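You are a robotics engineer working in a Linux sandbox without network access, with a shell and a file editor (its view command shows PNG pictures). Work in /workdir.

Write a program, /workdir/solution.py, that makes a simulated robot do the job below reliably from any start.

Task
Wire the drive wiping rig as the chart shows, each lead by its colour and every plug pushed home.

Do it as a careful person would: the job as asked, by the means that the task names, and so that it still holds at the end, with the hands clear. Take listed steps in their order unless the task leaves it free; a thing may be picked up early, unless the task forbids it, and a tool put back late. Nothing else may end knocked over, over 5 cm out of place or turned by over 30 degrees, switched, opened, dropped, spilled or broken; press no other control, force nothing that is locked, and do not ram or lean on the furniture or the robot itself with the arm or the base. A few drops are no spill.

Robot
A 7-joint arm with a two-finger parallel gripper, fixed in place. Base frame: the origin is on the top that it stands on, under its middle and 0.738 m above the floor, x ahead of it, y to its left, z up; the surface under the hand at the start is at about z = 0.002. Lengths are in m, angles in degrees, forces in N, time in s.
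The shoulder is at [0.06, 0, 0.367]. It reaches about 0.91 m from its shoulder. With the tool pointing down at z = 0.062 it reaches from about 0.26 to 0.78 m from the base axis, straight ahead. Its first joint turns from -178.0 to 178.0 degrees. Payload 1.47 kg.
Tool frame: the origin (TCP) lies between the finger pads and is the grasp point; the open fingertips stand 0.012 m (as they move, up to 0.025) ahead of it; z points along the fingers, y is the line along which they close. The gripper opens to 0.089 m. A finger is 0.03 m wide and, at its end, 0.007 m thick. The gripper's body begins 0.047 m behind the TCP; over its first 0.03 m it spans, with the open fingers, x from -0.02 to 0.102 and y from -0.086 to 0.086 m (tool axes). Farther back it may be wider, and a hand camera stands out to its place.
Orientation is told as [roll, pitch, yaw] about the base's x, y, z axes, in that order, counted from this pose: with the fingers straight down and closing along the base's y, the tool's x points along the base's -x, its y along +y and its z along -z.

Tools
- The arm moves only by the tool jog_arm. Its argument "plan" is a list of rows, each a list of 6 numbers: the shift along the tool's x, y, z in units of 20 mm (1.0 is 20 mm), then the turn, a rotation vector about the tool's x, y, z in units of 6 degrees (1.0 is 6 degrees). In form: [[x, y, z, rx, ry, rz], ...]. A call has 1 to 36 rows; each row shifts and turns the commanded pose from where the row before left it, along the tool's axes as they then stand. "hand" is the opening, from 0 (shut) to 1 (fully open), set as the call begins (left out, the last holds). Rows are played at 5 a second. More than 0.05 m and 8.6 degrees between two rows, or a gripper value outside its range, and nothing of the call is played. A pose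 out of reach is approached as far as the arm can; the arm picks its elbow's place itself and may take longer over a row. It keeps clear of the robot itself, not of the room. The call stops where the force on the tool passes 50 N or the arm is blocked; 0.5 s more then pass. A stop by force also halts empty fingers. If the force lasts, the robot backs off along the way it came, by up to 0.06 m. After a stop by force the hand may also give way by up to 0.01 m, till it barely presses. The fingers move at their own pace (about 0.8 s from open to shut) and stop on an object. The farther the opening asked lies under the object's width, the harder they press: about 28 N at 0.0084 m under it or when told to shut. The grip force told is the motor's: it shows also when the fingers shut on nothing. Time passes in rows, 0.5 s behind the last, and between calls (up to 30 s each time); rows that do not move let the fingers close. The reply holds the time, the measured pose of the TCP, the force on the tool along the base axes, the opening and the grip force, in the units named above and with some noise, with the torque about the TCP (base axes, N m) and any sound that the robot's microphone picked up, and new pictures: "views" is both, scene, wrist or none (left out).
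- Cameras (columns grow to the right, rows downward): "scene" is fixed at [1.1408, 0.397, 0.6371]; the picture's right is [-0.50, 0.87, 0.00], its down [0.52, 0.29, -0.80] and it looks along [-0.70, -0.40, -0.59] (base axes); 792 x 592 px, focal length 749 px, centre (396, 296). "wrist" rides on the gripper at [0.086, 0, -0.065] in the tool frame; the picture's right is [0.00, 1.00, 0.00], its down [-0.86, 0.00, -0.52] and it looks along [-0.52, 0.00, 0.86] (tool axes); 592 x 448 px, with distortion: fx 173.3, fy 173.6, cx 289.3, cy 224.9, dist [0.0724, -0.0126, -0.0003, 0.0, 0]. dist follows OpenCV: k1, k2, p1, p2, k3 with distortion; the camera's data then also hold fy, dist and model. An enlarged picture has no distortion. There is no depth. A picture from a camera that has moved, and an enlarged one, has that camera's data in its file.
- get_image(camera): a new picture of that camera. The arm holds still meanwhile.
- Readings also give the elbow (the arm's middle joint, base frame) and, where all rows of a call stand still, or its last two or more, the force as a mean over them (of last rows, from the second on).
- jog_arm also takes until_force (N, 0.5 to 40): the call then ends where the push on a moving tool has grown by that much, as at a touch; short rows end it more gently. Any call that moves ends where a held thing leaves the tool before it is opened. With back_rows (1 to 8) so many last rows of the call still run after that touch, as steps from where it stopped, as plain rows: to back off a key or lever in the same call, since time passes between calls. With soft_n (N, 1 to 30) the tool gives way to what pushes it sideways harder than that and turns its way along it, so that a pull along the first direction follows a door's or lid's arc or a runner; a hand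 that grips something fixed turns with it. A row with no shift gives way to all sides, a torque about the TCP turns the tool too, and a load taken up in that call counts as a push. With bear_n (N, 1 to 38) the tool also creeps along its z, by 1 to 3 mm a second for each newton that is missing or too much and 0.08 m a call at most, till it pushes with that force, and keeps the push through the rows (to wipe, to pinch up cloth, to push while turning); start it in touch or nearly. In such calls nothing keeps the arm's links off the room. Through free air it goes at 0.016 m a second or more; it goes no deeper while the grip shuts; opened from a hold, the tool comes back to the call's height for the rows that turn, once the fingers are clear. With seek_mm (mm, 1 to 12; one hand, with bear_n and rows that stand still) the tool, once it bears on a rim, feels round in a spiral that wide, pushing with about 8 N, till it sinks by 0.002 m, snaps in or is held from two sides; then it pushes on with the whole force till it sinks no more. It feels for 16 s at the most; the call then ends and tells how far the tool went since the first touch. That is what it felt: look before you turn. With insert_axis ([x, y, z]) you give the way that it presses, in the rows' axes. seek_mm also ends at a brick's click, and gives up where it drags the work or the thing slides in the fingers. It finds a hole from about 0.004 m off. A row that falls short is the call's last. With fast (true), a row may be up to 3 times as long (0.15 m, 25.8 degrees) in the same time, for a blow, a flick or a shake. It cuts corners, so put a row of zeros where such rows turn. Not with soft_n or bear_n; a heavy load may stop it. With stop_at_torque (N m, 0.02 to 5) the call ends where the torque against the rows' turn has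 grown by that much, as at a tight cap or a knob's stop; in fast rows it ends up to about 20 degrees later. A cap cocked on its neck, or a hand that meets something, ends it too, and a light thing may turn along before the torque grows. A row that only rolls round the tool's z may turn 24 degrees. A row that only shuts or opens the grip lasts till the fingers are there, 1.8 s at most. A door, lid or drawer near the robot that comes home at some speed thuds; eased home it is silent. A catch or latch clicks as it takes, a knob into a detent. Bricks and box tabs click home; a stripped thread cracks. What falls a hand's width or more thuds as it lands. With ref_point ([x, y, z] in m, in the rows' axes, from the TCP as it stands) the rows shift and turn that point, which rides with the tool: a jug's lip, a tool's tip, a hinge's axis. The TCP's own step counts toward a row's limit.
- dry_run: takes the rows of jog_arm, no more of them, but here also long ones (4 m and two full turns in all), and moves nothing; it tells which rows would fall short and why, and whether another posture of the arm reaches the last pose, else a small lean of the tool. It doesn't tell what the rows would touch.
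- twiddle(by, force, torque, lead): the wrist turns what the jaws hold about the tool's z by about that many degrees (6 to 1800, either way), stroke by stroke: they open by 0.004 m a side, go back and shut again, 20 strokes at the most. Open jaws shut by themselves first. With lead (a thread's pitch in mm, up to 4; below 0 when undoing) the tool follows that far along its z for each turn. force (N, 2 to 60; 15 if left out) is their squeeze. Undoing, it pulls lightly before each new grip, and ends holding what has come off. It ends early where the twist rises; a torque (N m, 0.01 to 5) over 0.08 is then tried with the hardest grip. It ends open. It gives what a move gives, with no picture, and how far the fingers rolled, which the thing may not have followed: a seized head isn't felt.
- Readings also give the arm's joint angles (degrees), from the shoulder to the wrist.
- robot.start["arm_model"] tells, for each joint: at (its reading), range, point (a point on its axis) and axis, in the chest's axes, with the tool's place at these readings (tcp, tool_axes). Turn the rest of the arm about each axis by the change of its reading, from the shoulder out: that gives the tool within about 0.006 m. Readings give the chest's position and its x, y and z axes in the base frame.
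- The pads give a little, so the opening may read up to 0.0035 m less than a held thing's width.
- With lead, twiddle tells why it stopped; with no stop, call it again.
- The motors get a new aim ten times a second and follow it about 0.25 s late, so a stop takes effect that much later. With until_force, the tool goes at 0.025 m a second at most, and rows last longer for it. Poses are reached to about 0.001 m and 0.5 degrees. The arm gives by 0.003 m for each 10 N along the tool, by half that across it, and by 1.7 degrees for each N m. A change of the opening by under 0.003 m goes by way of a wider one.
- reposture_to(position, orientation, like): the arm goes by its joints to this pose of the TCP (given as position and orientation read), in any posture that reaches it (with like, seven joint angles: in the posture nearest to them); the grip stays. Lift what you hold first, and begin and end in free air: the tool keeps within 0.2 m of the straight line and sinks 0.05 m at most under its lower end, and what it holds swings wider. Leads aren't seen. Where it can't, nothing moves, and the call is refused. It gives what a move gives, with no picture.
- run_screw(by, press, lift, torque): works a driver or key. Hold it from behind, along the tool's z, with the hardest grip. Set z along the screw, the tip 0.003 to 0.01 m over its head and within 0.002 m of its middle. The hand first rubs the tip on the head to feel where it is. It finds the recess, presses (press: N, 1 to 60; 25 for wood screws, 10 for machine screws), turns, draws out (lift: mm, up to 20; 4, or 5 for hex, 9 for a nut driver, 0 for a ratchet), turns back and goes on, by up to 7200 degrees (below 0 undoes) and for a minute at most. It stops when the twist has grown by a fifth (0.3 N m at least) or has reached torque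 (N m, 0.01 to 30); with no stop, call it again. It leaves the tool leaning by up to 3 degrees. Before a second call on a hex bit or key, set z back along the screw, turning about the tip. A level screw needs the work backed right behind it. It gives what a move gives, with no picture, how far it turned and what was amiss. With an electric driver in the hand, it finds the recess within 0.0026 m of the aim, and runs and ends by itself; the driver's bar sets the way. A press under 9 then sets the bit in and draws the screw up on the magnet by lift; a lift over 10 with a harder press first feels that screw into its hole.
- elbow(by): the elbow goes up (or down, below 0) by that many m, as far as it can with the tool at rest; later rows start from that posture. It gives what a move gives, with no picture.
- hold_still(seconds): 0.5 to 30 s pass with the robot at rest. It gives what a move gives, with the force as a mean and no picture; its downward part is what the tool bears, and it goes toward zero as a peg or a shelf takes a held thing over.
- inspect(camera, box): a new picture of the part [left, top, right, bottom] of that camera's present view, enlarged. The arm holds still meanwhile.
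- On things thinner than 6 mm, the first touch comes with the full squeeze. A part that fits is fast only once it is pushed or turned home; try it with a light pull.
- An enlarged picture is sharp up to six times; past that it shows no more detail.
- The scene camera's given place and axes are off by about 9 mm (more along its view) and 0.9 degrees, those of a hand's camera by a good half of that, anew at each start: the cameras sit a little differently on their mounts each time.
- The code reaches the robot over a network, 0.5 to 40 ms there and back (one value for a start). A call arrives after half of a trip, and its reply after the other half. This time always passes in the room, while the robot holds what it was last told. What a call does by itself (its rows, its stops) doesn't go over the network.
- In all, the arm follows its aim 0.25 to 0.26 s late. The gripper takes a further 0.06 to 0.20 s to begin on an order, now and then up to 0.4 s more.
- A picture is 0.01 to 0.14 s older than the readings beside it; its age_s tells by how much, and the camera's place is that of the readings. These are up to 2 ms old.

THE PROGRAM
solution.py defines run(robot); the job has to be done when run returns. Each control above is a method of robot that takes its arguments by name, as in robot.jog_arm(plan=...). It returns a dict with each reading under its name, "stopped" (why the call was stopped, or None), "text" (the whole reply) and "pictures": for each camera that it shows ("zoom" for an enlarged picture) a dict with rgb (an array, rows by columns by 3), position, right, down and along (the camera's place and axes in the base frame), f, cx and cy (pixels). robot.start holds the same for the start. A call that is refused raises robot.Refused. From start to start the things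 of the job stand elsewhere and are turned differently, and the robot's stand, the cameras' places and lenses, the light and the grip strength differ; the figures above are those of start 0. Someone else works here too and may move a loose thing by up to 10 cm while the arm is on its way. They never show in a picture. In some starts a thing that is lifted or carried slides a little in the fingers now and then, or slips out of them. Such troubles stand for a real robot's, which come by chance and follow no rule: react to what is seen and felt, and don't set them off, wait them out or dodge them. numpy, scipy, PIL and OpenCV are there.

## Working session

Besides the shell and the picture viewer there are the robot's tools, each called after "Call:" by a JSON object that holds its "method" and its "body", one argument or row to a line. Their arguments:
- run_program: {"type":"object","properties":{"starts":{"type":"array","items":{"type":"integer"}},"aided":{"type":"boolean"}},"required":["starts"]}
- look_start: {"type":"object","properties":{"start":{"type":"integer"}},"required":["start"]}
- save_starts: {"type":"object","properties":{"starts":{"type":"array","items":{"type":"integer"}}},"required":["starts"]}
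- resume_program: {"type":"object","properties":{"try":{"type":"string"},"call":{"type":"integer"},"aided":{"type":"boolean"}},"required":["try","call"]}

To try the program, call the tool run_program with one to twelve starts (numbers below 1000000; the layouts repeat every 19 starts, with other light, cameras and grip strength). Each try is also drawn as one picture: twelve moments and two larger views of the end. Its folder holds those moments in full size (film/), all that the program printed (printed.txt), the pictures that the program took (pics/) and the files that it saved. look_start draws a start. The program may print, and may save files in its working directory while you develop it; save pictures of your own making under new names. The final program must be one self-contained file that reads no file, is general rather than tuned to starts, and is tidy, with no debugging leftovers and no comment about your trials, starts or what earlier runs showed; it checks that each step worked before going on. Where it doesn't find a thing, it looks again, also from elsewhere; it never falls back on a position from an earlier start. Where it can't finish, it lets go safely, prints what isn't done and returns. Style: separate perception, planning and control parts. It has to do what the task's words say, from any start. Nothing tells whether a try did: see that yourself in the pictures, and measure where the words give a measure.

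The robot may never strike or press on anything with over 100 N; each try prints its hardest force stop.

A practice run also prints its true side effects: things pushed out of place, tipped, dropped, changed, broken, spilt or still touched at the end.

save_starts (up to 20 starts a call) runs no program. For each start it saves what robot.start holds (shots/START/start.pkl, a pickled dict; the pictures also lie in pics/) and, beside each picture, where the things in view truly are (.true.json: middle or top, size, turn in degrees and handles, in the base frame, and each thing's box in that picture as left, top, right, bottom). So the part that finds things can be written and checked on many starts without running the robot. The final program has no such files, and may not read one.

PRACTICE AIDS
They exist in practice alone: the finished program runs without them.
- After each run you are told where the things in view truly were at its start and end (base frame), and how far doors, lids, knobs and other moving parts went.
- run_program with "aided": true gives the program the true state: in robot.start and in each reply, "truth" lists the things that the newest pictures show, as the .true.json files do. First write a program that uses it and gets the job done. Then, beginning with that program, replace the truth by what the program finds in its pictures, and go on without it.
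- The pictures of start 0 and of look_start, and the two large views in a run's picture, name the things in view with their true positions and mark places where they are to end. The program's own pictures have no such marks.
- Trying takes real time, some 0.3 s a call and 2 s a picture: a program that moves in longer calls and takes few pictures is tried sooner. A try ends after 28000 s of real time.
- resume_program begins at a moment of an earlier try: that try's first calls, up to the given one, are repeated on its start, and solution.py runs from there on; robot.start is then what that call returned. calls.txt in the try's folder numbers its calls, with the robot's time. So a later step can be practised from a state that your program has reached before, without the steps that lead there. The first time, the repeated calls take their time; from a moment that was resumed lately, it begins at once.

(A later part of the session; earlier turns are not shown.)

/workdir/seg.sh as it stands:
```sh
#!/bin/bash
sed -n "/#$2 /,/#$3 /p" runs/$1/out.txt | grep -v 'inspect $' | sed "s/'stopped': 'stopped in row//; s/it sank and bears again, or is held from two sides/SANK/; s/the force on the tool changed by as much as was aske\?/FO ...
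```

```bash
cd /workdir && cat src/d_plan.py
```

```text
# ======================================================================================
# Planning
# ======================================================================================
class Grip:
    """A tool pose and the opening with which the fingers come down to it.

    sink is how far the fingers reach below the top of what they take. A true grip holds a
    plug so that it can be pushed into a socket.
    """

    def __init__(self, position, axes, gap, sink=0.0, true=False):
        self.position, self.axes, self.gap, self.sink, self.true = position, axes, gap, sink, true
        self.fingertips = position + FINGER_END * axes[:, 2]

    def above(self, height=0.0):
        return self.position + height * UP, self.axes

    def following(self, before, after):
        """The same grip on a plug that has moved over the table."""
        swing = turn(UP, after.heading - before.heading)
        position = np.r_[after.place[:2], before.place[2]] + swing @ (self.position - before.place)
        return Grip(position, swing @ self.axes, self.gap, self.sink, self.true)


class Surroundings:
    """What lies round a loose plug, in that plug's axes."""

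    def __init__(self, bench, plug):
        points, sights, colours, bulky = bench.clutter(plug.place, 0.09)
        x, y, _ = plug.local(points).T
        itself = (np.abs(x) < 0.024) & (np.abs(y) < plug.width / 2 + np.where(bulky, 0.005, 0.002))
        tail = np.abs(y) < -0.003 - 0.35 * x
        glints = (np.abs(x) < 0.029) & (np.abs(y) < plug.width / 2)
        foreign = ~((colours == plug.colour) & (itself | tail)) & ~((colours == "white") & glints)
        self.on_table = plug.local(points[foreign])
        self.bodies = plug.local(points[foreign & bulky])
        # One view does not tell how high a cable hangs, so it counts all along the line of sight.
        self.overhead = np.vstack([plug.local(points[foreign & ~bulky] + rise * sights[foreign & ~bulky])
                                   for rise in (0.01, 0.02, 0.03)])


def count_within(points, middle, half_length, half_width):
    return int(np.all(np.abs(points[:, :2] - middle[:2]) < (half_length, half_width), axis=1).sum())


def arm_length(position, axes):
    """The distance from the shoulder to the wrist at this tool pose."""
    wrist = (position - 0.247 * axes[:, 2] - SHOULDER) @ axes
    return np.hypot(np.hypot(wrist[0], wrist[1]) - 0.076, wrist[2])


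def spare_reach(position, axes):
    """How much farther the arm could stretch at this tool pose."""
    return ARM_STRETCHED - arm_length(position, axes)


def unfolded(position, axes):
    """This tool pose, moved out from the robot if the arm cannot fold up that far."""
    outward = unit(np.arctan2(position[1], position[0] - SHOULDER[0]))
    while arm_length(position, axes) < ARM_FOLDED:
        position = position + 0.002 * outward
    return position, axes


def wrist_angle(position, heading):
    """About the last joint's angle for a hand that points down, with the elbow straight up."""
    middle = np.radians(-50)
    return middle + wrap(np.pi + np.arctan2(position[1], position[0] - SHOULDER[0]) - heading - middle)


def hand_points(gap):
    """Points all over the hand in the tool's frame, at this opening."""
    half = gap / 2
    parts = [((-FINGER_HALF, FINGER_HALF), half + FINGER_THICK, (0.012, FINGER_END)),     # fingertips
             ((-FINGER_HALF, FINGER_HALF), half + 0.015, (-0.03, 0.012)),                 # fingers
             ((-0.012, 0.012), 0.062 + 0.27 * gap, (-0.085, -0.04)),                      # knuckles
             ((-0.025, 0.025), 0.056, (-0.08, -0.047)),                                   # body
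             ((-0.06, 0.045), 0.056, (-0.2, -0.08)),                                      # wrist
             ((0.03, 0.104), 0.022, (-0.1, -0.047))]                                      # camera
    return np.vstack([block(*(np.linspace(low, high, 2 + int((high - low) / 0.014))
                              for low, high in (x, (-y, y), z))) for x, y, z in parts])


def hand_is_clear(rig, position, axes, gap, margin=0.003):
    """Whether the hand keeps off the table, the boxes, seated plugs, the drives, the chart and the robot."""
    hand = hand_points(gap)
    points = position + hand @ axes.T
    local = rig.local(points)

    def inside(cloud, low, high, extra=0.0):
        return np.all((cloud > np.array(low) - margin - extra) & (cloud < np.array(high) + margin + extra),
                      axis=1).any()

    return not (points[hand[:, 2] < -0.035, 2].min() < rig.table_z + 0.03
                or inside(local, (-ROW_HALF, -BOX_DEPTH, 0), (ROW_HALF, 0, BOX_TOP))
                or inside(local, (-ROW_HALF, -BOX_DEPTH, 0), (ROW_HALF, -0.075, 0.115), 0.004)
                or inside(local, (-0.28, -0.4, 0), (0.28, -0.125, 0.28), 0.004)
                or any(inside(local, (s - 0.009, 0, 0), (s + 0.009, 0.05, rig.socket_z + PLUG_HEIGHT / 2))
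                       for s in SOCKET_S[list(rig.seated)])
                or inside(points, STAND_LOW, STAND_HIGH, 0.006)
                or np.linalg.norm(points[:, :2] - SHOULDER[:2], axis=1).min() < 0.09 + margin)


def can_reach(rig, grip, margin=0.0):
    angle = np.degrees(wrist_angle(grip.position, heading_of(grip.axes)))
    return (spare_reach(*grip.above()) > 0.008 + margin and arm_length(*grip.above(0.02)) > ARM_FOLDED + margin
            and -190 < angle < 105
            and all(hand_is_clear(rig, *grip.above(height), grip.gap, 0.003 + margin) for height in (0, 0.04)))


def body_grip(plug, floor, play=0.005, shift=0.0, back=0, side=0, reverse=False):
    """A grip astride a plug with the fingers' lowest corner just above a floor; None if it would not hold.

    play is the room beside each finger; shift moves the fingers towards the tip.
    """
    axes = tool_axes(plug.heading + np.pi * reverse, back, side)
    gap = plug.width + 2 * play
    pitch, roll = np.abs(axes[2, :2])
    lowest = max(floor, plug.place[2] - PLUG_HEIGHT / 2 - 0.001) + 0.0015
    rise = lowest + FINGER_HALF * pitch + (gap / 2 + FINGER_THICK) * roll - plug.place[2]
    left = unit(plug.heading + np.pi / 2)
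    ends = plug.place + (shift - 0.004) * unit(plug.heading) + rise * (UP - left * axes[2, 1] / (left @ axes[:, 1]))
    depth = PLUG_HEIGHT / 2 - rise - (plug.width / 2 + 0.002) * roll + 0.007 * pitch
    if depth < 0.0045:
        return None
    true = depth > 0.0078 and not reverse and shift == 0 and 0 <= back <= 14 and abs(side) <= 8
    return Grip(ends - FINGER_END * axes[:, 2], axes, gap, plug.corners()[:, 2].max() - lowest, true)


def plan_plug_grip(rig, plug, around=None):
    """The most upright true grip on a plug, else one that will do to move it, else None."""
    styles = [(0.0, back, side, reverse) for back in (0, 7, -10, 14, -20, 20, -30)
              for side in (0, -4, 4, -8, 8, -14, 14) for reverse in (False, True)]
    styles += [(shift, 0, 0, reverse) for shift in (-0.008, -0.017, 0.012, 0.024) for reverse in (False, True)]
    styles.sort(key=lambda style: 1000 * abs(style[0]) + abs(style[1]) + 2 * abs(style[2]) + style[3])
    makeshift = None
    for style in styles:
        floor, play = rig.table_z, 0.005
        fingers = (np.array([style[0] - 0.004, 0.0]), FINGER_HALF + 0.002)
        if around and count_within(around.on_table, *fingers, plug.width / 2 + 0.0135) > 5:
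            floor, play = rig.table_z + CABLE_WIDTH, 0.0025
            if count_within(around.bodies, *fingers, plug.width / 2 + 0.0095) > 5:
                continue
        grip = body_grip(plug, floor, play, *style)
        if grip and (grip.true or not makeshift) and can_reach(rig, grip):
            if grip.true:
                return grip
            makeshift = grip
    return makeshift


def plan_sweep(rig, plug, grip, around):
    """If cables hang over a plug: the offset at which the shut fingers can come down to sweep them aside."""
    middle = plug.local(grip.fingertips)
    if count_within(around.overhead, middle, FINGER_HALF + 0.002, grip.gap / 2 + FINGER_THICK + 0.001) <= 8:
        return None
    offsets = block(np.arange(-0.04, 0.041, 0.004), np.arange(-0.03, 0.031, 0.002), [0.0])
    costs = [0.001 * count_within(around.overhead, middle + offset, FINGER_HALF + 0.002, FINGER_THICK + 0.0025)
             + 3 * abs(offset[0]) + abs(offset[1]) for offset in offsets]
    for offset in offsets[np.argsort(costs)] @ turn(UP, plug.heading).T:
        if hand_is_clear(rig, grip.position + offset + grip.sink * UP, grip.axes, 0.0):
            return offset
    return None


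def plan_way_out(rig, plug, grip, around):
    """If something hangs over a plug's tip: the tool pose to which to draw it back before lifting it."""
    tip = plug.place + PLUG_HALF * plug.axes[:, 0]
    if any(np.linalg.norm(seated.place - tip) < 0.06 for seated in rig.seated.values()):
        way = max(0.09 - rig.local(plug.place)[1], 0.02) * rig.out
    elif count_within(around.overhead, np.array([0.008, 0.0]), 0.022, plug.width / 2 + 0.005) > 8:
        way = -0.035 * unit(plug.heading)
    else:
        return None
    end = Grip(grip.position + way + 0.004 * UP, grip.axes, plug.width)
    return end.above() if can_reach(rig, end, -0.002) else None


def room_map(bench, colour):
    """For each cell, the distance to the nearest other lead."""
    others = cv2.morphologyEx(np.uint8(bench.others(colour)), cv2.MORPH_OPEN, disc(1))
    return cv2.distanceTransform(1 - others, cv2.DIST_L2, 3) / 1000


def awkwardness(bench, room, plug):
    """0 for a place where a plug lies free and is easy to take, more the worse it is."""
    rig = bench.rig
    d = rig.local(plug.place)[1]
    grip = body_grip(plug, rig.table_z)
    cost = 12 * max(0.0, 0.032 - room[bench.cells(plug.place)])
    cost += 10 * max(0.0, 0.085 - d) + 20 * max(0.0, d - 0.24)
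    cost += 6 * max(0.0, 0.03 - spare_reach(*grip.above())) + 0.3 * (not can_reach(rig, grip, 0.012))
    return cost + sum(20 * max(0.0, np.linalg.norm(anchor - plug.place) - 0.28) for anchor in rig.anchors(plug.colour))


def plan_lay_down(bench, plug, grip):
    """The grip in which to lay a held plug down again, near by and where it is easy to take."""
    rig, room = bench.rig, room_map(bench, plug.colour)
    options = []
    for place in rig.corners(np.arange(-0.28, 0.29, 0.02), np.arange(0.07, 0.24, 0.02), [plug.place[2]]):
        for slant in np.radians((0, -25, 25)):
            swing = wrap(rig.heading + slant - plug.heading)
            effort = np.linalg.norm(place - plug.place) + 0.02 * abs(swing) + 0.03 * abs(slant)
            options.append((effort, plug.at(place, turn(UP, swing) @ plug.axes)))
    best = (np.inf, grip)
    for effort, laid in sorted(options, key=lambda option: option[0]):
        if effort >= best[0]:
            break
        cost = effort + awkwardness(bench, room, laid)
        if cost < best[0] and can_reach(rig, grip.following(plug, laid)):
            best = (cost, grip.following(plug, laid))
    return best[1]


def cable_grip(bench, colour, place, towards, shunned):
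    """A pinch on a piece of cable near a place, best astride the bearing towards; None if it isn't free."""
    found = bench.cable_at(colour, place)
    if found is None:
        return None
    middle, bearing = found
    points, _, colours, bulky = bench.clutter(middle, 0.04)
    x, y, _ = np.abs((points - middle) @ turn(UP, bearing)).T
    if ((x < 0.017) & (y < 0.015) & ((colours != colour) | bulky | (y > 0.0065))).sum() > 5:
        return None
    if bench.rig.local(middle)[1] > 0.29 or any(np.linalg.norm((middle - spot)[:2]) < 0.02 for spot in shunned):
        return None
    if np.cos(bearing - towards) < 0:
        bearing += np.pi
    for back in (0, 10, -10):
        for heading in (bearing, bearing + np.pi):
            axes = tool_axes(heading, back)
            ends = np.r_[middle[:2], bench.rig.table_z + FINGER_HALF * abs(axes[2, 0])]
            grip = Grip(ends - FINGER_END * axes[:, 2], axes, 0.014)
            if can_reach(bench.rig, grip):
                return grip
    return None


def plan_tow(bench, plug, shunned):
    """A pinch on a plug's cable and the pull that draws the plug to a better place; or None."""
    rig, room = bench.rig, room_map(bench, plug.colour)
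    best, tried = (np.inf, None), 0
    for length, place in bench.follow(plug.colour, plug.place):
        to_plug = plug.place - place
        towards = np.arctan2(to_plug[1], to_plug[0])
        grip = cable_grip(bench, plug.colour, place, towards, shunned) if length > 0.025 else None
        if grip is None:
            continue
        for way in np.radians(np.arange(0, 360, 20)):
            for pull in (0.05, 0.08, 0.11, 0.15, 0.2, 0.25):
                end = place + pull * unit(way)
                trail = plug.place - end
                heading = np.arctan2(trail[1], trail[0])
                lag = 0.6 * length + 0.4 * np.linalg.norm(to_plug)
                if np.linalg.norm(trail) - lag < 0.035 or not 0.09 < rig.local(end)[1] < 0.29:
                    continue
                if any(np.linalg.norm(anchor - end) > 0.38 - length for anchor in rig.anchors(plug.colour)):
                    continue
                crowded = room[bench.cells(np.linspace(place, end, 20))] < 0.015
                cost = pull * (1 + 3 * crowded.mean()) + 0.5 * length + 0.06 * abs(wrap(heading - rig.heading))
                if cost < best[0]:
                    cost += awkwardness(bench, room, plug.at(end + lag * unit(heading), turn(UP, heading)))
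                if cost < best[0] and can_reach(rig, Grip(grip.position + end - place, grip.axes, grip.gap)):
                    best = (cost, (grip, end - place))
        tried += 1
        if tried >= 6 and best[1] is not None:
            break
    return best[1]


def seat(rig, index, colour, proud=0.0):
    """A plug in a socket, standing out of its home position by proud."""
    return Plug(colour, SOCKET_KIND[index], rig.socket(index) + (PLUG_HALF + proud) * rig.out,
                turn(UP, rig.heading))


def between_fingers(plug, pose):
    """A gripped plug's pose in the tool's frame; the fingers centre it and set it square."""
    local = plug.carried(pose, IN_TOOL)
    pitch = np.arctan2(local.axes[2, 0], -local.axes[0, 0])
    return plug.at(local.place * [1, 0, 1], TOOL_DOWN @ turn([0, 1, 0], pitch))


def fit_to_insert(held):
    """Whether a plug sits deep enough in the fingers, and stands out far enough in front of them."""
    fingers = (block((-FINGER_HALF, FINGER_HALF), (0,), (-0.005, FINGER_END)) - held.place) @ held.axes
    ends = fingers[fingers[:, 2].argsort()[:2]]
    return (0.002 < fingers[:, 0].max() < PLUG_HALF - 0.0005 and ends[:, 2].mean() < 0.003
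            and -held.axes[2, 2] > np.cos(np.radians(22)))


def insertion_pose(rig, index, held, proud):
    """The tool pose that puts a plug (held: its pose in the tool's frame) in line with a socket.

    A round plug may roll, which lets the hand lean to a socket at the end of its reach.
    """
    home = seat(rig, index, held.colour)
    for roll in (0, 3, 6, 9, 12, 16, 20) if held.kind == "power" else (0,):
        axes = home.axes @ turn([1, 0, 0], np.radians(roll)) @ held.axes.T
        position = home.place - axes @ held.place
        if spare_reach(position, axes) > 0.025:
            break
    return position + proud * rig.out, axes


def choose_plug(bench, chart, setbacks):
    """The loose plug to deal with next and its socket, or None if the map shows none.

    A lead that is begun is finished first. A lead waits while a loose one lies on it, which
    it would drag along, and a socket waits while a loose plug lies close in front of it.
    """
    rig, pairs, options = bench.rig, [], []
    for colour in sorted(set(chart)):
        empty = [i for i, name in enumerate(chart) if name == colour and i not in rig.seated]
        plugs = bench.plugs(colour, SOCKET_KIND[empty[0]])[:len(empty)] if empty else []
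        pairs += zip(sorted(plugs, key=lambda plug: rig.local(plug.place)[0]), empty)
    for plug, index in pairs:
        grip = plan_plug_grip(rig, plug)
        cost = 0.15 * setbacks[index] - 0.2 * bool(rig.anchors(plug.colour)) + 0.02 * (not (grip and grip.true))
        cost += 0.3 * np.ptp(SOCKET_S[np.array(chart) == plug.colour])
        cost += 0.25 * any(bench.crosses(upper, plug.colour)
                           for upper in {other.colour for other, _ in pairs} - {plug.colour})
        for other, _ in pairs:
            s, d, _ = rig.local(other.place)
            if other is not plug:
                cost += 0.6 * np.clip((0.05 - abs(s - SOCKET_S[index])) / 0.02, 0, 1) * np.clip((0.1 - d) / 0.05, 0, 1)
                cost += 0.1 * np.linalg.norm(other.place - rig.socket(index)) * (other.colour == plug.colour)
        options.append((cost, plug, index))
    print('  costs', [(o[1].colour[0], o[2], round(o[0], 2)) for o in options]) #DEV
    return min(options, key=lambda option: option[0])[1:] if options else None


def plan_path(rig, start, goal, gap, height):
    """Tool poses that lead up, across at a safe height and down to a goal, the way round that the wrist allows."""
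    headings = [heading_of(axes) for _, axes in (start, goal)]
    swing = wrap(headings[1] - headings[0])
    wrist = wrist_angle(start[0], headings[0]) - wrist_angle(goal[0], headings[1])
    swing += 2 * np.pi * round((wrist - swing) / (2 * np.pi))
    leans = [turn(UP, -heading) @ axes for heading, (_, axes) in zip(headings, (start, goal))]
    tilt = Rotation.from_matrix(leans[0].T @ leans[1]).as_rotvec()
    for level in (height, max(height, 0.13), max(height, 0.16)):
        first, last = (np.r_[position[:2], max(position[2], level)] for position, _ in (start, goal))
        across = [unfolded(first + share * (last - first),
                           turn(UP, headings[0] + share * swing) @ leans[0] @ turn(tilt, share))
                  for share in np.linspace(0, 1, 2 + int(max(np.linalg.norm(last - first) / 0.075, abs(swing) / 0.4)))]
        if all(hand_is_clear(rig, *pose, gap) for pose in across):
            break
    return across + [goal]
```

```bash
cd /workdir && cat src/e_arm.py src/z_dev.py
```

```text
# ======================================================================================
# Control
# ======================================================================================
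class Setback(Exception):
    """A step did not work; the robot lets go, looks again and goes on from what it sees."""


class Arm:
    """The robot's controls in terms of (position, axes) poses in the base frame."""

    def __init__(self, robot):
        self.robot = robot
        self.mount = np.zeros(7)
        self.lens = robot.start["pictures"]["wrist"]
        self.shut = False
        self.heard_pop = False
        self._note(robot.start)
        self.aim = self.pose
        given = View(self.lens)
        self.camera_place = self.axes.T @ (given.position - self.position)
        self.camera_axes = self.axes.T @ given.axes

    @property
    def pose(self):
        return self.position, self.axes

    def _note(self, reply):
        self.position = np.array(reply["position"])
        self.axes = Rotation.from_euler("xyz", reply["orientation"], degrees=True).as_matrix() @ TOOL_DOWN
        self.force = np.array(reply.get("mean force", reply["contact_force"]))
        self.gap = reply["finger_gap"]
        self.stopped = reply["stopped"]
        self.joints = reply["joint angles"]
        self.heard = self._listen(reply)

    def _listen(self, reply):
        heard = str(reply.get("heard") or "")
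        self.heard_pop |= "pop" in heard
        return heard

    @property
    def holding(self):
        return self.shut and self.gap > 0.0012

    @property
    def contorted(self):
        """Whether the elbow has swung far out or the wrist has flipped over."""
        return abs(self.joints[2]) > 45 or abs(self.joints[4]) > 60 or self.joints[5] < 0

    def move(self, *poses, step=0.04, rest=0, gap=None, **options):
        """Go straight through the poses, then rest for some rows; tells whether nothing stopped the arm."""
        rows = []
        position, axes = self.aim
        for goal, goal_axes in poses:
            twist = Rotation.from_matrix(axes.T @ goal_axes).as_rotvec()
            count = int(np.ceil(max(np.linalg.norm(goal - position) / step,
                                    np.linalg.norm(twist) / np.radians(8)) - 1e-4))
            for _ in range(count):
                rows.append(np.r_[axes.T @ (goal - position) / 0.02, np.degrees(twist) / 6] / count)
                axes = axes @ Rotation.from_rotvec(twist / count).as_matrix()
            position = np.array(goal, float)
        rows += [np.zeros(6)] * max(rest, not rows)
        if gap is not None:
            options["hand"] = float(np.clip(gap / WIDE_OPEN, 0, 1))
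            self.shut = gap == 0
        heard = ""
        for first in range(0, len(rows), 36):
            self._note(self.robot.jog_arm(plan=np.array(rows[first:first + 36]).tolist(), **options))
            heard += self.heard
            if self.stopped:
                break
        self.heard = heard
        self._track(position, axes)
        return not self.stopped

    def _track(self, position, axes):
        """Keep count of the commanded pose, from which the next rows start."""
        if self.stopped:
            share = 1.0
        elif np.linalg.norm(self.force) > 2.5:
            share = 0.0
        else:
            share = 0.4 if np.linalg.norm(self.position - position) < 0.003 else 1.0
        twist = Rotation.from_matrix(axes.T @ self.axes).as_rotvec()
        self.aim = (position + share * (self.position - position),
                    axes @ Rotation.from_rotvec(share * twist).as_matrix())

    def shift(self, by, **options):
        return self.move((self.aim[0] + by, self.aim[1]), **options)

    def is_at(self, pose, within):
        twist = Rotation.from_matrix(self.axes.T @ pose[1]).magnitude()
        return np.linalg.norm(self.position - pose[0]) < within and twist < 20 * within

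    def settle(self, pose, within=0.001):
        """Go to a near pose and correct what is left of the error."""
        for _ in range(3):
            if not self.move(pose, step=0.012, rest=1) or self.is_at(pose, within):
                break
        if self.stopped or not self.is_at(pose, 0.004):
            raise Setback("the hand did not get to its place")

    def take_posture(self, position, axes):
        """Reach a pose in free air with the elbow up and the wrist well inside its range; tells if it did."""
        angles = Rotation.from_matrix(axes @ TOOL_DOWN).as_euler("xyz", degrees=True)
        bearing = np.degrees(np.arctan2(position[1], position[0] - SHOULDER[0]))
        like = [bearing, 0, 0, 120, 0, 60, np.degrees(wrist_angle(position, heading_of(axes)))]
        try:
            self._note(self.robot.reposture_to(position=position.tolist(), orientation=angles.tolist(),
                                               like=[float(angle) for angle in like]))
        except self.robot.Refused as refusal:
            print('REFUSED', refusal) #DEV
            return False
        self.aim = self.pose
        return not self.stopped

    def camera_at(self, place, axes):
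        """The tool pose with these axes that puts the hand camera at a place."""
        return place - axes @ self.camera_place, axes

    def look(self, points):
        """An enlarged picture from the hand that holds these points."""
        right, down, along = (self.axes @ self.camera_axes).T
        place = self.position + self.axes @ self.camera_place
        now = View(dict(self.lens, position=place, right=right, down=down, along=along), self.mount)
        size = np.array(now.rgb.shape[1::-1])
        pixels = now.project(points)
        low = np.clip(pixels.min(axis=0), 0, size - 40)
        high = np.clip(pixels.max(axis=0), low + 40, size)
        reply = self.robot.inspect(camera="wrist", box=[int(value) for value in (*low, *high)])
        self._listen(reply)
        fingers = [self.position + block((-0.016, 0.016), (side * self.gap / 2, side * (self.gap / 2 + 0.018)),
                                         (-0.035, FINGER_END)) @ self.axes.T for side in (-1, 1)]
        return View(dict(reply["pictures"]["zoom"], position=place), self.mount, fingers)




class _Spy:
    def __init__(s, robot):
        import sys, time
        sys.stdout = open('out.txt', 'w', buffering=1)
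        s._r = robot; s.start = robot.start; s.Refused = robot.Refused; s.log = []; s.t0 = time.time(); s.n = 0; s.truth = robot.start.get('truth')
        globals()['SPY'] = s
    def __getattr__(s, name):
        import time, inspect
        def call(**kw):
            s.n += 1
            who = '/'.join([f.function for f in inspect.stack(0)[1:5] if f.function not in ('move', 'look', 'run', '_run', 'shift')][:2])
            r = getattr(s._r, name)(**kw)
            if r.get('pictures') and 'truth' in r: s.truth = r['truth']
            s.log.append(dict(n=s.n, who=who, name=name, kw=kw, r=dict(r, pictures={k: {a: b for a, b in v.items() if a != 'rgb'} for k, v in (r.get('pictures') or {}).items()})))
            for k, v in (r.get('pictures') or {}).items():
                s.log[-1]['r']['pictures'][k]['png'] = cv2.imencode('.png', np.ascontiguousarray(v['rgb']))[1]
            if 'position' in r:
                ex = {k: (v[:70] if isinstance(v, str) else v) for k, v in r.items() if v is not None and not k.startswith('stopped in') and k not in ('text', 'pictures', 'truth', 't', 'position', 'orientation', 'contact_force', 'moment', 'finger_gap', 'gripper_force', 'joint angles', 'elbow', 'chest position', 'chest axes', "joints allow a turn about the tool's z of", 'mean force')}
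                print(f"  #{s.n} {who} t{r['t']:.0f} p{np.round(np.array(r['position'])*1000,1)} o{r['orientation']} F{np.round(r.get('mean force', r['contact_force']),1)} g{r['finger_gap']*1000:.1f} j{r['joint angles'][2]:.0f},{r['joint angles'][6]:.0f}", ex or '')
            else:
                print(f"  #{s.n} {who} {name}", r['text'][:150] if name == 'dry_run' else '')
            return r
        return call


def dev_plug(tag, p, a):
    msg = f'{tag} {p.colour} {(p.place*1000).round(1)} h{np.degrees(p.heading):.0f} pitch{np.degrees(np.arcsin(p.axes[2,0])):.1f} a{a:.2f}'
    T = [t for t in (SPY.truth or []) if t['name'] == p.colour + ' lead plug']
    if T and tag != 'pushed':
        c = p.place + p.axes[:, 0] * (0.005 if p.kind == 'power' else 0.0045)
        t = min(T, key=lambda t: np.linalg.norm(t['centre'] - c))
        msg += f" | err {((c - t['centre']) @ turn(UP, p.heading) * 1000).round(1)} h{t['yaw'] + 90} tilt{t['tilt']}"
    print(msg)
PAINT = dict(red=(255,0,0), yellow=(255,220,0), green=(0,200,0), blue=(40,90,255), white=(255,255,255))
def dev_bench(b, choice):
    im = np.zeros(b.detail.shape + (3,), np.uint8); im[b.detail > 0] = 70
    for c, m in b.masks.items(): im[m] = PAINT[c]
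    for p in list(b.rig.seated.values()) + ([choice[0]] if choice else []):
        r0, c0 = b.cells(p.place); r1, c1 = b.cells(p.place + 0.035 * p.axes[:, 0]); cv2.arrowedLine(im, (int(c0), int(r0)), (int(c1), int(r1)), (255, 0, 255), 2, tipLength=.2)
    im = im[:540][::-1, :, ::-1].copy(); cv2.putText(im, str(SPY.n), (400, 500), 0, 1.5, (255, 255, 255), 2)
    cv2.imwrite(f'map_{SPY.n:03d}.png', im)
    if choice: print('STEP', choice[0].colour, choice[1], (b.rig.local(choice[0].place) * 1000).round(), 'phi', np.degrees(wrap(choice[0].heading - b.rig.heading)).round())
_run = run
NOTES = {}
def run(robot):
    import pickle, time, sys, traceback
    out = sys.stdout
    spy = _Spy(robot)
    try:
        _run(spy)
    except BaseException:
        traceback.print_exc(file=sys.stdout); raise
    finally:
        print('real time', round(time.time() - spy.t0))
        pickle.dump(dict(log=spy.log, notes=NOTES), open('log.pkl', 'wb'))
```

```bash
cd /workdir && cat src/f_job.py
```

```text
CARRY_HEIGHT = 0.088
MOST_STEPS = 45
MOST_SETBACKS = 9


class Job:
    """The steps of the wiring, each checked before the next one."""

    def __init__(self, robot):
        self.robot = robot
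        self.arm = Arm(robot)
        self.rig = None
        self.chart = None
        self.setbacks = [0] * len(SOCKET_S)
        self.grasp_tries = dict.fromkeys(COLOURS, 0)
        self.failed_pinches = []

    def travel(self, goal, height=CARRY_HEIGHT, **options):
        arm = self.arm
        path = plan_path(self.rig, arm.aim, goal, max(arm.gap, options.get("gap") or 0), height)
        if not arm.move(*path, rest=1, **options) or not arm.is_at(goal, 0.008):
            raise Setback("the hand was stopped on its way")

    def rise(self, height=CARRY_HEIGHT):
        """Lift the hand off whatever it stands astride, and on to a height."""
        position, axes = self.arm.aim
        if position[2] < height - 0.005:
            self.arm.move((position + 0.02 * UP, axes), unfolded(np.r_[position[:2], height], axes), step=0.025)

    def straighten_up(self):
        """Bring the hand high over the mat, facing the row, with the arm in its best posture."""
        arm, rig = self.arm, self.rig
        for s, height in ((-0.05, 0.36), (0.05, 0.36), (0.0, 0.45)):
            over = rig.point(s, 0.15, height)
            self.rise(0.2)
            arm.move((over, arm.aim[1]))
            if arm.take_posture(over, tool_axes(rig.heading)):
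                break

    # ---- getting to know the rig ------------------------------------------------------
    def overviews(self):
        """Pictures of the bench: first those at hand, then new ones with the arm swung elsewhere."""
        arm = self.arm
        yield from (View(self.robot.start["pictures"][camera]) for camera in ("scene", "wrist"))
        for bearing in np.radians((0, -45, 45)):
            self.rise(0.4)
            arm.move((0.42 * unit(bearing) + 0.45 * UP, arm.aim[1]))
            for camera in ("scene", "wrist"):
                yield View(self.robot.get_image(camera=camera)["pictures"][camera])

    def find_row(self):
        """Find the boxes and measure them with the hand camera; tells whether that worked."""
        arm = self.arm
        for overview in self.overviews():
            rough = self.rig = find_rig(overview)
            if rough is None:
                continue
            arm.mount = np.zeros(7)
            self.rise(0.36)
            self.straighten_up()
            arm.move(arm.camera_at(rough.point(0, 0.23, 0.18), tool_axes(rough.heading, 32)), rest=2, gap=WIDE_OPEN)
            view = arm.look(rough.corners((-0.29, 0.29), (0.0,), (0, 0.07)))
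            self.rig = match_row(view, rough)
            if self.rig is not None and self.calibrate(view):
                return True
        return False

    def calibrate(self, first_view):
        """Fit the row's place and the camera's mount to the sockets as seen from several sides."""
        arm, sightings = self.arm, []

        def sight(view, reach):
            pixels = [(index, spot_socket(view, self.rig, index, reach)) for index in range(len(SOCKET_S))]
            sightings.extend((view.picture, index, pixel) for index, pixel in pixels if pixel is not None)
            self.rig, arm.mount, miss = adjust(sightings, self.rig, arm.mount)
            print('cal', len(sightings), (self.rig.params * 1000).round(1), (arm.mount * 1000).round(1), round(miss, 2)) #DEV
            return miss

        miss = sight(first_view, 0.005)
        for s, swing, back, side in ((0.13, 20, 20, 15), (0.05, -25, 25, 0), (-0.14, -20, 15, -12), (-0.05, 25, 5, 0)):
            axes = tool_axes(self.rig.heading + np.radians(swing), back, side)
            place = self.rig.point(s, 0, SOCKET_Z) - 0.2 * axes @ arm.camera_axes[:, 2]
            arm.move(arm.camera_at(place, axes), rest=2)
            miss = sight(arm.look(self.rig.corners((s - 0.11, s + 0.11), (0,), (0.02, 0.055))), 0.008)
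        if len(sightings) < 14 or miss > 0.7:
            return False
        self.travel((self.rig.point(0, 0.05, 0.065), tool_axes(self.rig.heading)))
        return sight(arm.look(self.rig.corners((-0.05, 0.05), (0,), (0.02, 0.055))), 0.004) < 0.7

    def study_chart(self):
        """Read which colour goes where; tells whether that worked."""
        for s, d, back in ((0, 0.2, 55), (-0.06, 0.26, 60), (0.06, 0.16, 50), (0, 0.12, 55)):
            self.travel(self.arm.camera_at(self.rig.point(s, d, 0.22), tool_axes(self.rig.heading, back)), height=0.16)
            self.chart = read_chart(self.arm.look(self.rig.corners((-0.33, 0.33), (-0.27,), (0.1, 0.27))), self.rig)
            if self.chart:
                return True
        return False

    # ---- looking at the leads ---------------------------------------------------------
    def survey(self, stations):
        """A new map of the leads, from above these (s, d) places."""
        rig, arm = self.rig, self.arm
        bench = Bench(rig)
        if arm.contorted:
            self.straighten_up()
        for s, d in sorted(stations, key=lambda station: abs(station[0] - rig.local(arm.position)[0])):
            self.travel(arm.camera_at(rig.point(s, d, 0.3), tool_axes(rig.heading)), step=0.048, gap=0.03)
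            bench.add(arm.look(rig.corners((s - 0.25, s + 0.25), (d - 0.3, d + 0.1), (0,))))
        return bench

    def search(self):
        """Look for a loose plug, from other places too if need be. Gives the map, the plug and its socket."""
        usual, others = ((-0.14, 0.22), (0.16, 0.22)), (((-0.17, 0.3), (0.2, 0.3)), ((0.0, 0.3),))
        for stations in (usual, *others):
            bench = self.survey(stations)
            choice = choose_plug(bench, self.chart, self.setbacks)
            dev_bench(bench, choice) #DEV
            if choice:
                return (bench, *choice)
        return bench, None, min(self.empty_sockets(), key=self.setbacks.__getitem__)

    def empty_sockets(self):
        return [index for index in range(len(SOCKET_S)) if index not in self.rig.seated]

    def sight_plug(self, bench, plug):
        """Measure a loose plug from above it, and map its surroundings anew."""
        view = self.arm.look(plug.corners(0.04))
        bench.add(view)
        fits = [fit_lying_plug(plug, view, self.rig.table_z)]
        if fits[0][1] < 0.9:
            fits += [fit_lying_plug(other, view, self.rig.table_z) for other in bench.plugs(plug.colour, plug.kind)
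                     if np.linalg.norm(other.place - plug.place) < 0.03]
        fitted, agreed = max(fits, key=lambda fit: fit[1])
        dev_plug('sight', fitted, agreed) #DEV
        if agreed < 0.5 or not bench.has(fitted):
            raise Setback(f"the {plug.colour} plug is not where it was seen")
        return fitted

    def sight_held(self, held):
        """See whether the plug has slid between the fingers. Gives its pose in the tool's frame."""
        arm = self.arm
        if abs(arm.gap - held.width) > 0.004:
            raise Setback(f"the {held.colour} plug has slipped")
        expected = held.carried(IN_TOOL, arm.pose)
        view = arm.look(expected.corners(0.012))
        fitted, agreed = fit_plug(expected, [view], (0.003, 0.001, 0.003, 0.005, 0.05, 0.01))
        dev_plug('expected', expected, 0); dev_plug('held', fitted, agreed) #DEV
        if agreed < 0.85 or np.abs(fitted.corners() - expected.corners()).max() < 0.0025:
            return held
        return between_fingers(fitted, arm.pose)

    def sight_seats(self):
        """Look at the sockets from close by. Gives the plugs of the right colour that are seen in them."""
        arm, rig, found = self.arm, self.rig, {}
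        if arm.contorted:
            self.straighten_up()
        groups = [(0, 1, 2), (3, 4, 5, 6), (7, 8, 9)][::1 if rig.local(arm.position)[0] < 0 else -1]
        for group in groups:
            places = SOCKET_S[list(group)]
            self.travel((rig.point(places.mean(), 0, 0.115), tool_axes(rig.heading)), gap=WIDE_OPEN)
            view = arm.look(rig.corners((places.min() - 0.02, places.max() + 0.02), (-0.01, 0.055), (0.03, 0.045)))
            for index in group:
                fits = [fit_plug(seat(rig, index, self.chart[index], proud), [view],
                                 (0.01, 0.002, 0.0005, 0.1, 0.03, 0.1), reach=0.004) for proud in (0.0, 0.006)]
                plug, agreed = max(fits, key=lambda fit: fit[1])
                dev_plug(f'seat {index} proud {(rig.local(plug.place)[1] - PLUG_HALF) * 1000:.1f}', plug, agreed) #DEV
                if agreed > 0.5:
                    found[index] = plug
                elif index in rig.seated and len(group) > 1:
                    groups.append((index,))
        return found

    # ---- handling ---------------------------------------------------------------------
    def come_down(self, plug, grip, sweep):
        """Bring the open fingers to just above a plug, sweeping aside the cables that hang over it."""
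        arm = self.arm
        over = grip.above(grip.sink + 0.002)
        if sweep is None:
            return self.travel(over, step=0.03, gap=grip.gap)
        print('sweep', (plug.local(plug.place + sweep) * 1000).round()) #DEV
        self.travel(unfolded(over[0] + sweep + 0.035 * UP, grip.axes), gap=0.0)
        if not arm.move((over[0] + sweep, grip.axes), over, step=0.004, until_force=5):
            raise Setback(f"the cables over the {plug.colour} plug do not give way")
        arm.move(rest=2, gap=grip.gap)

    def grasp(self, plug, grip):
        """Lower the fingers beside a plug and shut them on it."""
        arm = self.arm
        arm.settle(grip.above(grip.sink + 0.002))
        if not arm.move(*map(grip.above, (0.004, 0.002, 0.001, 0.0)), step=0.004, until_force=5):
            arm.shift(0.001 * UP)
            if arm.position[2] > grip.position[2] + grip.sink - 0.004:
                raise Setback(f"something lies under the fingers beside the {plug.colour} plug")
        arm.move(rest=3, gap=0.0)
        if arm.gap < 0.011:
            raise Setback(f"the fingers missed the {plug.colour} plug")

    def pick_up(self, bench, plug):
        """Take a loose plug. Gives the plug as it lay and the grip on it, or None if there is no grip."""
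        arm, rig = self.arm, self.rig
        grip = plan_plug_grip(rig, plug)
        if grip is None:
            return None
        self.travel(unfolded(*grip.above(0.075)), gap=grip.gap)
        plug = self.sight_plug(bench, plug)
        around = Surroundings(bench, plug)
        grip = plan_plug_grip(rig, plug, around)
        if grip is None:
            return None
        sweep = plan_sweep(rig, plug, grip, around)
        self.come_down(plug, grip, sweep)
        now, agreed = fit_lying_plug(plug, arm.look(plug.corners(0.012)), rig.table_z)
        dev_plug('sight', now, agreed) #DEV
        grip = grip.following(plug, now)
        if agreed < 0.5 or not hand_is_clear(rig, *grip.above(), grip.gap, margin=0.0):
            raise Setback(f"the {plug.colour} plug has moved")
        self.grasp(now, grip)
        grip = Grip(*arm.pose, grip.gap, grip.sink, grip.true and abs(arm.gap - plug.width) < 0.0015)
        print('grip', grip.true, round(arm.gap * 1000, 1)) #DEV
        way_out = plan_way_out(rig, now, grip, around)
        if way_out is not None and not arm.move(grip.above(0.003), way_out, step=0.01, until_force=7):
            raise Setback(f"the {plug.colour} plug is caught or has slipped")
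        return now, grip

    def carry(self, goal, colour):
        """Move a held plug, feeling for a taut cable if the other end is plugged in."""
        self.travel(goal, step=0.025, **({"until_force": 7} if self.rig.anchors(colour) else {}))

    def lay_down(self, release, colour):
        """Carry a held plug to a release pose, set it down there and lift the open hand off."""
        self.carry(release.above(0.015), colour)
        self.arm.move(*map(release.above, (0.004, 0.002, 0.001)), step=0.004, until_force=4)
        self.let_go(release.gap)

    def let_go(self, gap):
        arm = self.arm
        arm.move(rest=2, gap=max(gap, arm.gap + 0.005))
        self.rise()

    def tow(self, bench, plug):
        """Draw a plug that is hidden, hemmed in or out of reach to a better place by its cable."""
        arm = self.arm
        plan = plan_tow(bench, plug, self.failed_pinches)
        if plan is None:
            self.failed_pinches.clear()
            raise Setback(f"no way to get hold of the {plug.colour} lead")
        rough, pull = plan
        print('tow', (self.rig.local(rough.position) * 1000).round(), (pull * 1000).round()) #DEV
        self.failed_pinches.append(rough.fingertips)
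        self.travel(unfolded(*rough.above(0.075)), gap=rough.gap)
        bench.add(arm.look(rough.fingertips + block((-0.06, 0.06), (-0.06, 0.06), (0,))))
        spots = rough.fingertips + block(np.linspace(-0.03, 0.03, 7), np.linspace(-0.03, 0.03, 7), [PLUG_HEIGHT / 2])
        grips = (cable_grip(bench, plug.colour, spot, heading_of(rough.axes), ())
                 for spot in sorted(spots, key=lambda spot: np.linalg.norm(spot - rough.fingertips)))
        grip = next(filter(None, grips), None)
        if grip is None:
            raise Setback(f"the {plug.colour} cable does not lie free where it was seen")
        self.travel(grip.above(0.018))
        if arm.move(grip.above(0.003), step=0.003, until_force=4):
            arm.move(grip.above(-0.001), step=0.0006, until_force=2.5)
        arm.move(rest=3, gap=0.0)
        if not arm.holding:
            raise Setback(f"the fingers missed the {plug.colour} cable")
        arm.shift(0.008 * UP)
        if not arm.shift(pull, step=0.004, until_force=5):
            raise Setback(f"the {plug.colour} cable is caught or has slipped")
        self.let_go(grip.gap)
        self.failed_pinches.clear()

    def push_home(self, index, held):
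        """Feel for the socket and push the held plug in; if it snaps, let go of it. Tells whether it did."""
        arm, rig = self.arm, self.rig
        tip = held.place + (PLUG_HALF + TIP_LENGTH) * held.axes[:, 0]
        arm.move(rest=3, bear_n=17, seek_mm=5, insert_axis=(arm.axes.T @ -rig.out).tolist(), ref_point=tip.tolist())
        arm.aim = arm.pose
        proud = rig.local(held.carried(IN_TOOL, arm.pose).place)[1] - PLUG_HALF
        dev_plug('pushed', held.carried(IN_TOOL, arm.pose), proud * 1000) #DEV
        if "snap" not in arm.heard and arm.holding and proud < 0.0028:
            arm.shift(-0.035 * rig.out, step=0.002, until_force=24)
            arm.aim = arm.pose
        if "snap" not in arm.heard:
            print('NO SNAP') #DEV
            return False
        rig.seated[index] = seat(rig, index, held.colour)
        self.let_go(held.width + 0.008)
        return True

    def insert(self, index, held):
        """Push the plug that is held in front of its socket home; tells whether that worked."""
        arm, rig = self.arm, self.rig
        for _ in range(2):
            held = self.sight_held(held)
            if not fit_to_insert(held):
                print('UNFIT') #DEV
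                return False
            arm.settle(insertion_pose(rig, index, held, TIP_LENGTH + 0.003), 0.0008)
            if self.push_home(index, held):
                return True
            self.back_out(index, held)
        return False

    def back_out(self, index, held):
        self.arm.shift(0.02 * self.rig.out, step=0.004)
        self.arm.settle(insertion_pose(self.rig, index, held, TIP_LENGTH + 0.012), 0.002)

    def wire(self, bench, plug, index):
        """One step towards getting a loose plug into its socket."""
        rig, colour = self.rig, self.chart[index]
        self.grasp_tries[colour] += 1
        taken = self.pick_up(bench, plug) if plug and self.grasp_tries[colour] <= 2 else None
        self.grasp_tries[colour] = 0
        if taken is None:
            plug = plug or bench.loose_end(colour, SOCKET_KIND[index])
            if plug is None:
                raise Setback(f"the {colour} lead is not to be seen")
            return self.tow(bench, plug)
        plug, grip = taken
        held = between_fingers(plug, grip.above())
        if grip.true:
            position, axes = insertion_pose(rig, index, held, 0.06)
            self.carry((np.r_[position[:2], CARRY_HEIGHT], axes), plug.colour)
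            self.carry(insertion_pose(rig, index, held, TIP_LENGTH + 0.012), plug.colour)
        if not (grip.true and self.insert(index, held)):
            self.lay_down(plan_lay_down(bench, plug, grip), plug.colour)

    def check_seats(self):
        """Look which plugs are in their sockets, and seat anew those that stand proud."""
        arm, rig = self.arm, self.rig
        found = self.sight_seats()
        arm.heard_pop = False
        for index in list(rig.seated):
            if index not in found or rig.local(found[index].place)[1] - PLUG_HALF > 0.002:
                print(f"The {self.chart[index]} plug is not home in socket {index + 1}.")
                del rig.seated[index]
        for index in set(found) - set(rig.seated):
            plug = found[index]
            grip = body_grip(plug, rig.table_z, play=0.004)
            self.travel(grip.above(grip.sink + 0.002), gap=grip.gap)
            self.grasp(plug, grip)
            held = between_fingers(plug, arm.pose)
            self.back_out(index, held)
            if not self.insert(index, held):
                raise Setback(f"the {plug.colour} plug did not snap in")

    def recover(self):
        """After a setback: set down whatever is still held, and lift the hand clear."""
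        arm, rig = self.arm, self.rig
        if arm.holding:
            arm.shift(max(0.1 - rig.local(arm.position)[1], 0.0) * rig.out, step=0.005, until_force=14)
            arm.shift((rig.table_z + FINGER_END + 0.003 - arm.position[2]) * UP, step=0.002, until_force=4)
        if arm.shut:
            self.let_go(0.0)
        self.rise()

    def wire_all(self):
        """Work until every plug is seen to be home, or nothing more can be done."""
        doubtful = False
        for _ in range(MOST_STEPS):
            index = None
            try:
                if doubtful or self.arm.heard_pop or not self.empty_sockets():
                    doubtful = False
                    self.check_seats()
                    if not self.empty_sockets() and not self.arm.heard_pop:
                        break
                    continue
                if all(self.setbacks[empty] >= MOST_SETBACKS for empty in self.empty_sockets()):
                    break
                bench, plug, index = self.search()
                doubtful = plug is None
                self.wire(bench, plug, index)
            except Setback as setback:
                print(f"Setback: {setback}.")
                doubtful |= self.rig.local(self.arm.position)[1] < 0.04
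                self.recover()
            if index is not None and index not in self.rig.seated:
                self.setbacks[index] += 1
            if sum(self.setbacks) > 11: break #DEV

    def finish(self):
        """Take the open hand clear of the work."""
        if self.rig is not None:
            self.recover()
            self.rise(0.2)
            self.arm.move((self.rig.point(-0.05, 0.15, 0.28), self.arm.aim[1]), gap=WIDE_OPEN)


def run(robot):
    job = Job(robot)
    try:
        if not job.find_row():
            raise Setback("the rig was not found")
        NOTES.update(rig=job.rig.params, mount=job.arm.mount, camera_place=job.arm.camera_place) #DEV
        if not job.study_chart():
            raise Setback("the chart could not be read")
    except Setback as setback:
        print(f"Not done: no lead is plugged in, as {setback}.")
    else:
        job.wire_all()
        for index in job.empty_sockets():
            print(f"Not done: socket {index + 1} from the blue dock's end lacks its {job.chart[index]} plug.")
        if not job.empty_sockets():
            print("All ten plugs are home.")
    job.finish()
```

```bash
cd /workdir && ./seg.sh 011_start27 103 109; echo ------; ./seg.sh 011_start27 200 217; echo -----; ./seg.sh 011_start37 20 28
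```

```text
 #103 travel/survey t180 p[640.6 69.4 236.9] o[0.2, 0.0, -90.2] F[ 0.2 -0.9 -0.1] g30.1 
 costs [('b', 1, (0.09)), ('b', 6, (0.1)), ('g', 7, (0.07)), ('g', 8, (0.29)), ('y', 3, (0.11)), ('y', 9, (0.1))]
STEP green 7 [319. -39. 10.] phi 34.0
 #105 travel/pick_up t184 p[786.8 -91.2 107. ] o[0.0, -19.8, -56.0] F[-0.4 0.9 0.5] g27.4 
sight green [794.1 -97.1 9.8] h-54 pitch0.0 a0.97 | err [ 1. 0.1 -0.2] h-54.0 tilt90
 #107 travel/come_down t186 p[785.7 -91.1 103.4] o[0.3, -14.2, -89.0] F[-1.1 -0.3 0.2] g27.4 {'out of reach, approached as far as the arm can': 'row 5 (row 5: the arm is stretched; short by 0.002 m and 4.0 degrees)'}
Setback: the hand was stopped on its way.
 #108 travel/sight_seats t188 p[645.3 -61.1 115. ] o[0.0, -0.2, -90.1] F[-1. 0.6 0.6] g88.8 
------
 #200 travel/survey t335 p[639.4 69.8 234.6] o[-0.1, -0.1, -89.9] F[0.3 0.2 0.3] g30.1 
 costs [('g', 7, (0.22)), ('g', 8, (0.06))]
STEP green 8 [380. 7. 10.] phi 38.0
 #202 travel/pick_up t341 p[843.4 -44.5 111.3] o[-9.5, 29.6, 123.4] F[ 0.4 0.2 -0.5] g28.0 
sight green [854.5 -51.6 6.9] h-53 pitch-3.9 a0.95 | err [-1.2 -0.2 -2.4] h-54.0 tilt91
tow [305. 120. 29.] [-141. 51. 0.]
 #204 travel/tow t345 p[813.3 4.8 107.6] o[-4.0, 10.8, -150.7] F[-0.3 0.5 -0.5] g14.2 {'out of reach, approached as far as the arm can': 'row 12 (row 12: joint 1 at its end (1 is at the shoulder); short by 0.'}
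Setback: the hand was stopped on its way.
 #205 rise/straighten_up t346 p[812.4 5.5 201.1] o[-3.8, 11.2, -150.6] F[-0.7 -0.4 0.2] g14.2 
 #206 straighten_up/survey t349 p[426.8 86.9 360.6] o[-3.9, 11.2, -150.6] F[ 0.4 -0.1 0.4] g14.2 
 #207 take_posture/straighten_up t352 p[426.8 86.9 359.6] o[-0.1, -0.1, -89.9] F[ 0.1 0.2 -1.1] g14.2 
 #208 travel/survey t353 p[337. 71.3 236.3] o[0.0, -0.1, -90.0] F[0.2 0.8 0.1] g30.2 
 #210 travel/survey t357 p[639.4 71.2 237.2] o[0.1, 0.1, -90.0] F[-0.2 -0.7 0. ] g30.2 
 costs [('g', 7, (0.22)), ('g', 8, (0.21))]
STEP green 8 [381. 7. 10.] phi 38.0
 #212 travel/pick_up t363 p[842.8 -45.2 109.7] o[-9.5, 29.5, 122.9] F[ 0.3 -0.1 -0.3] g27.4 
sight green [854.2 -51.5 7. ] h-53 pitch-3.5 a0.95 | err [-1.4 -0.4 -2.2] h-54.0 tilt91
tow [244. 161. 27.] [-141. 51. 0.]
 #214 travel/tow t368 p[768.3 41.9 107.3] o[-2.7, 11.5, -85.2] F[ 0.9 -1.4 1.1] g13.6 {'out of reach, approached as far as the arm can': 'row 21 (row 21: the arm is stretched; short by 0.005 m and 8.0 degrees'}
Setback: the hand was stopped on its way.
 #215 travel/survey t370 p[637.1 69.4 234.8] o[0.0, 0.3, -90.1] F[0.7 0. 0.6] g30.0 
 #217 travel/survey t373 p[338.7 70.3 236.7] o[0.0, 0.3, -90.1] F[ 0.5 -0.5 0.5] g29.6 
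-----
 #20 travel/survey t37 p[686.7 19.7 235.6] o[-0.1, 0.0, -89.9] F[-0.2 1. 0.5] g29.9 
 costs [('b', 1, (0.33)), ('b', 6, (0.66)), ('g', 7, (0.36)), ('g', 8, (0.25)), ('r', 4, (0.28)), ('r', 5, (0.42)), ('w', 0, (0.42)), ('w', 2, (0.6)), ('y', 3, (0.27)), ('y', 9, (0.35))]
STEP green 8 [284. 92. 10.] phi 10.0
 #22 travel/pick_up t46 p[806. -12.2 109. ] o[-8.1, 9.9, 98.7] F[-0.5 0.5 0.5] g28.0 
sight green [810.9 -18.9 9.7] h-80 pitch-0.0 a0.74 | err [-0.7 -0.1 -0.3] h-80.0 tilt90
 #24 travel/come_down t50 p[805.5 -13.2 101.3] o[-2.5, 4.5, 159.4] F[ 0.5 0. -0.1] g28.0 {'out of reach, approached as far as the arm can': 'row 9 (row 9: the arm is stretched; short by 0.002 m and 8.0 degrees)'}
Setback: the hand was stopped on its way.
 #25 travel/survey t53 p[687. 20.2 238.1] o[0.1, 0.1, -89.8] F[0.5 0.2 0.4] g29.7 
 #27 travel/survey t56 p[386.6 19.3 236.5] o[0.1, 0.1, -89.9] F[ 1.4 0.7 -0.2] g29.7 
```

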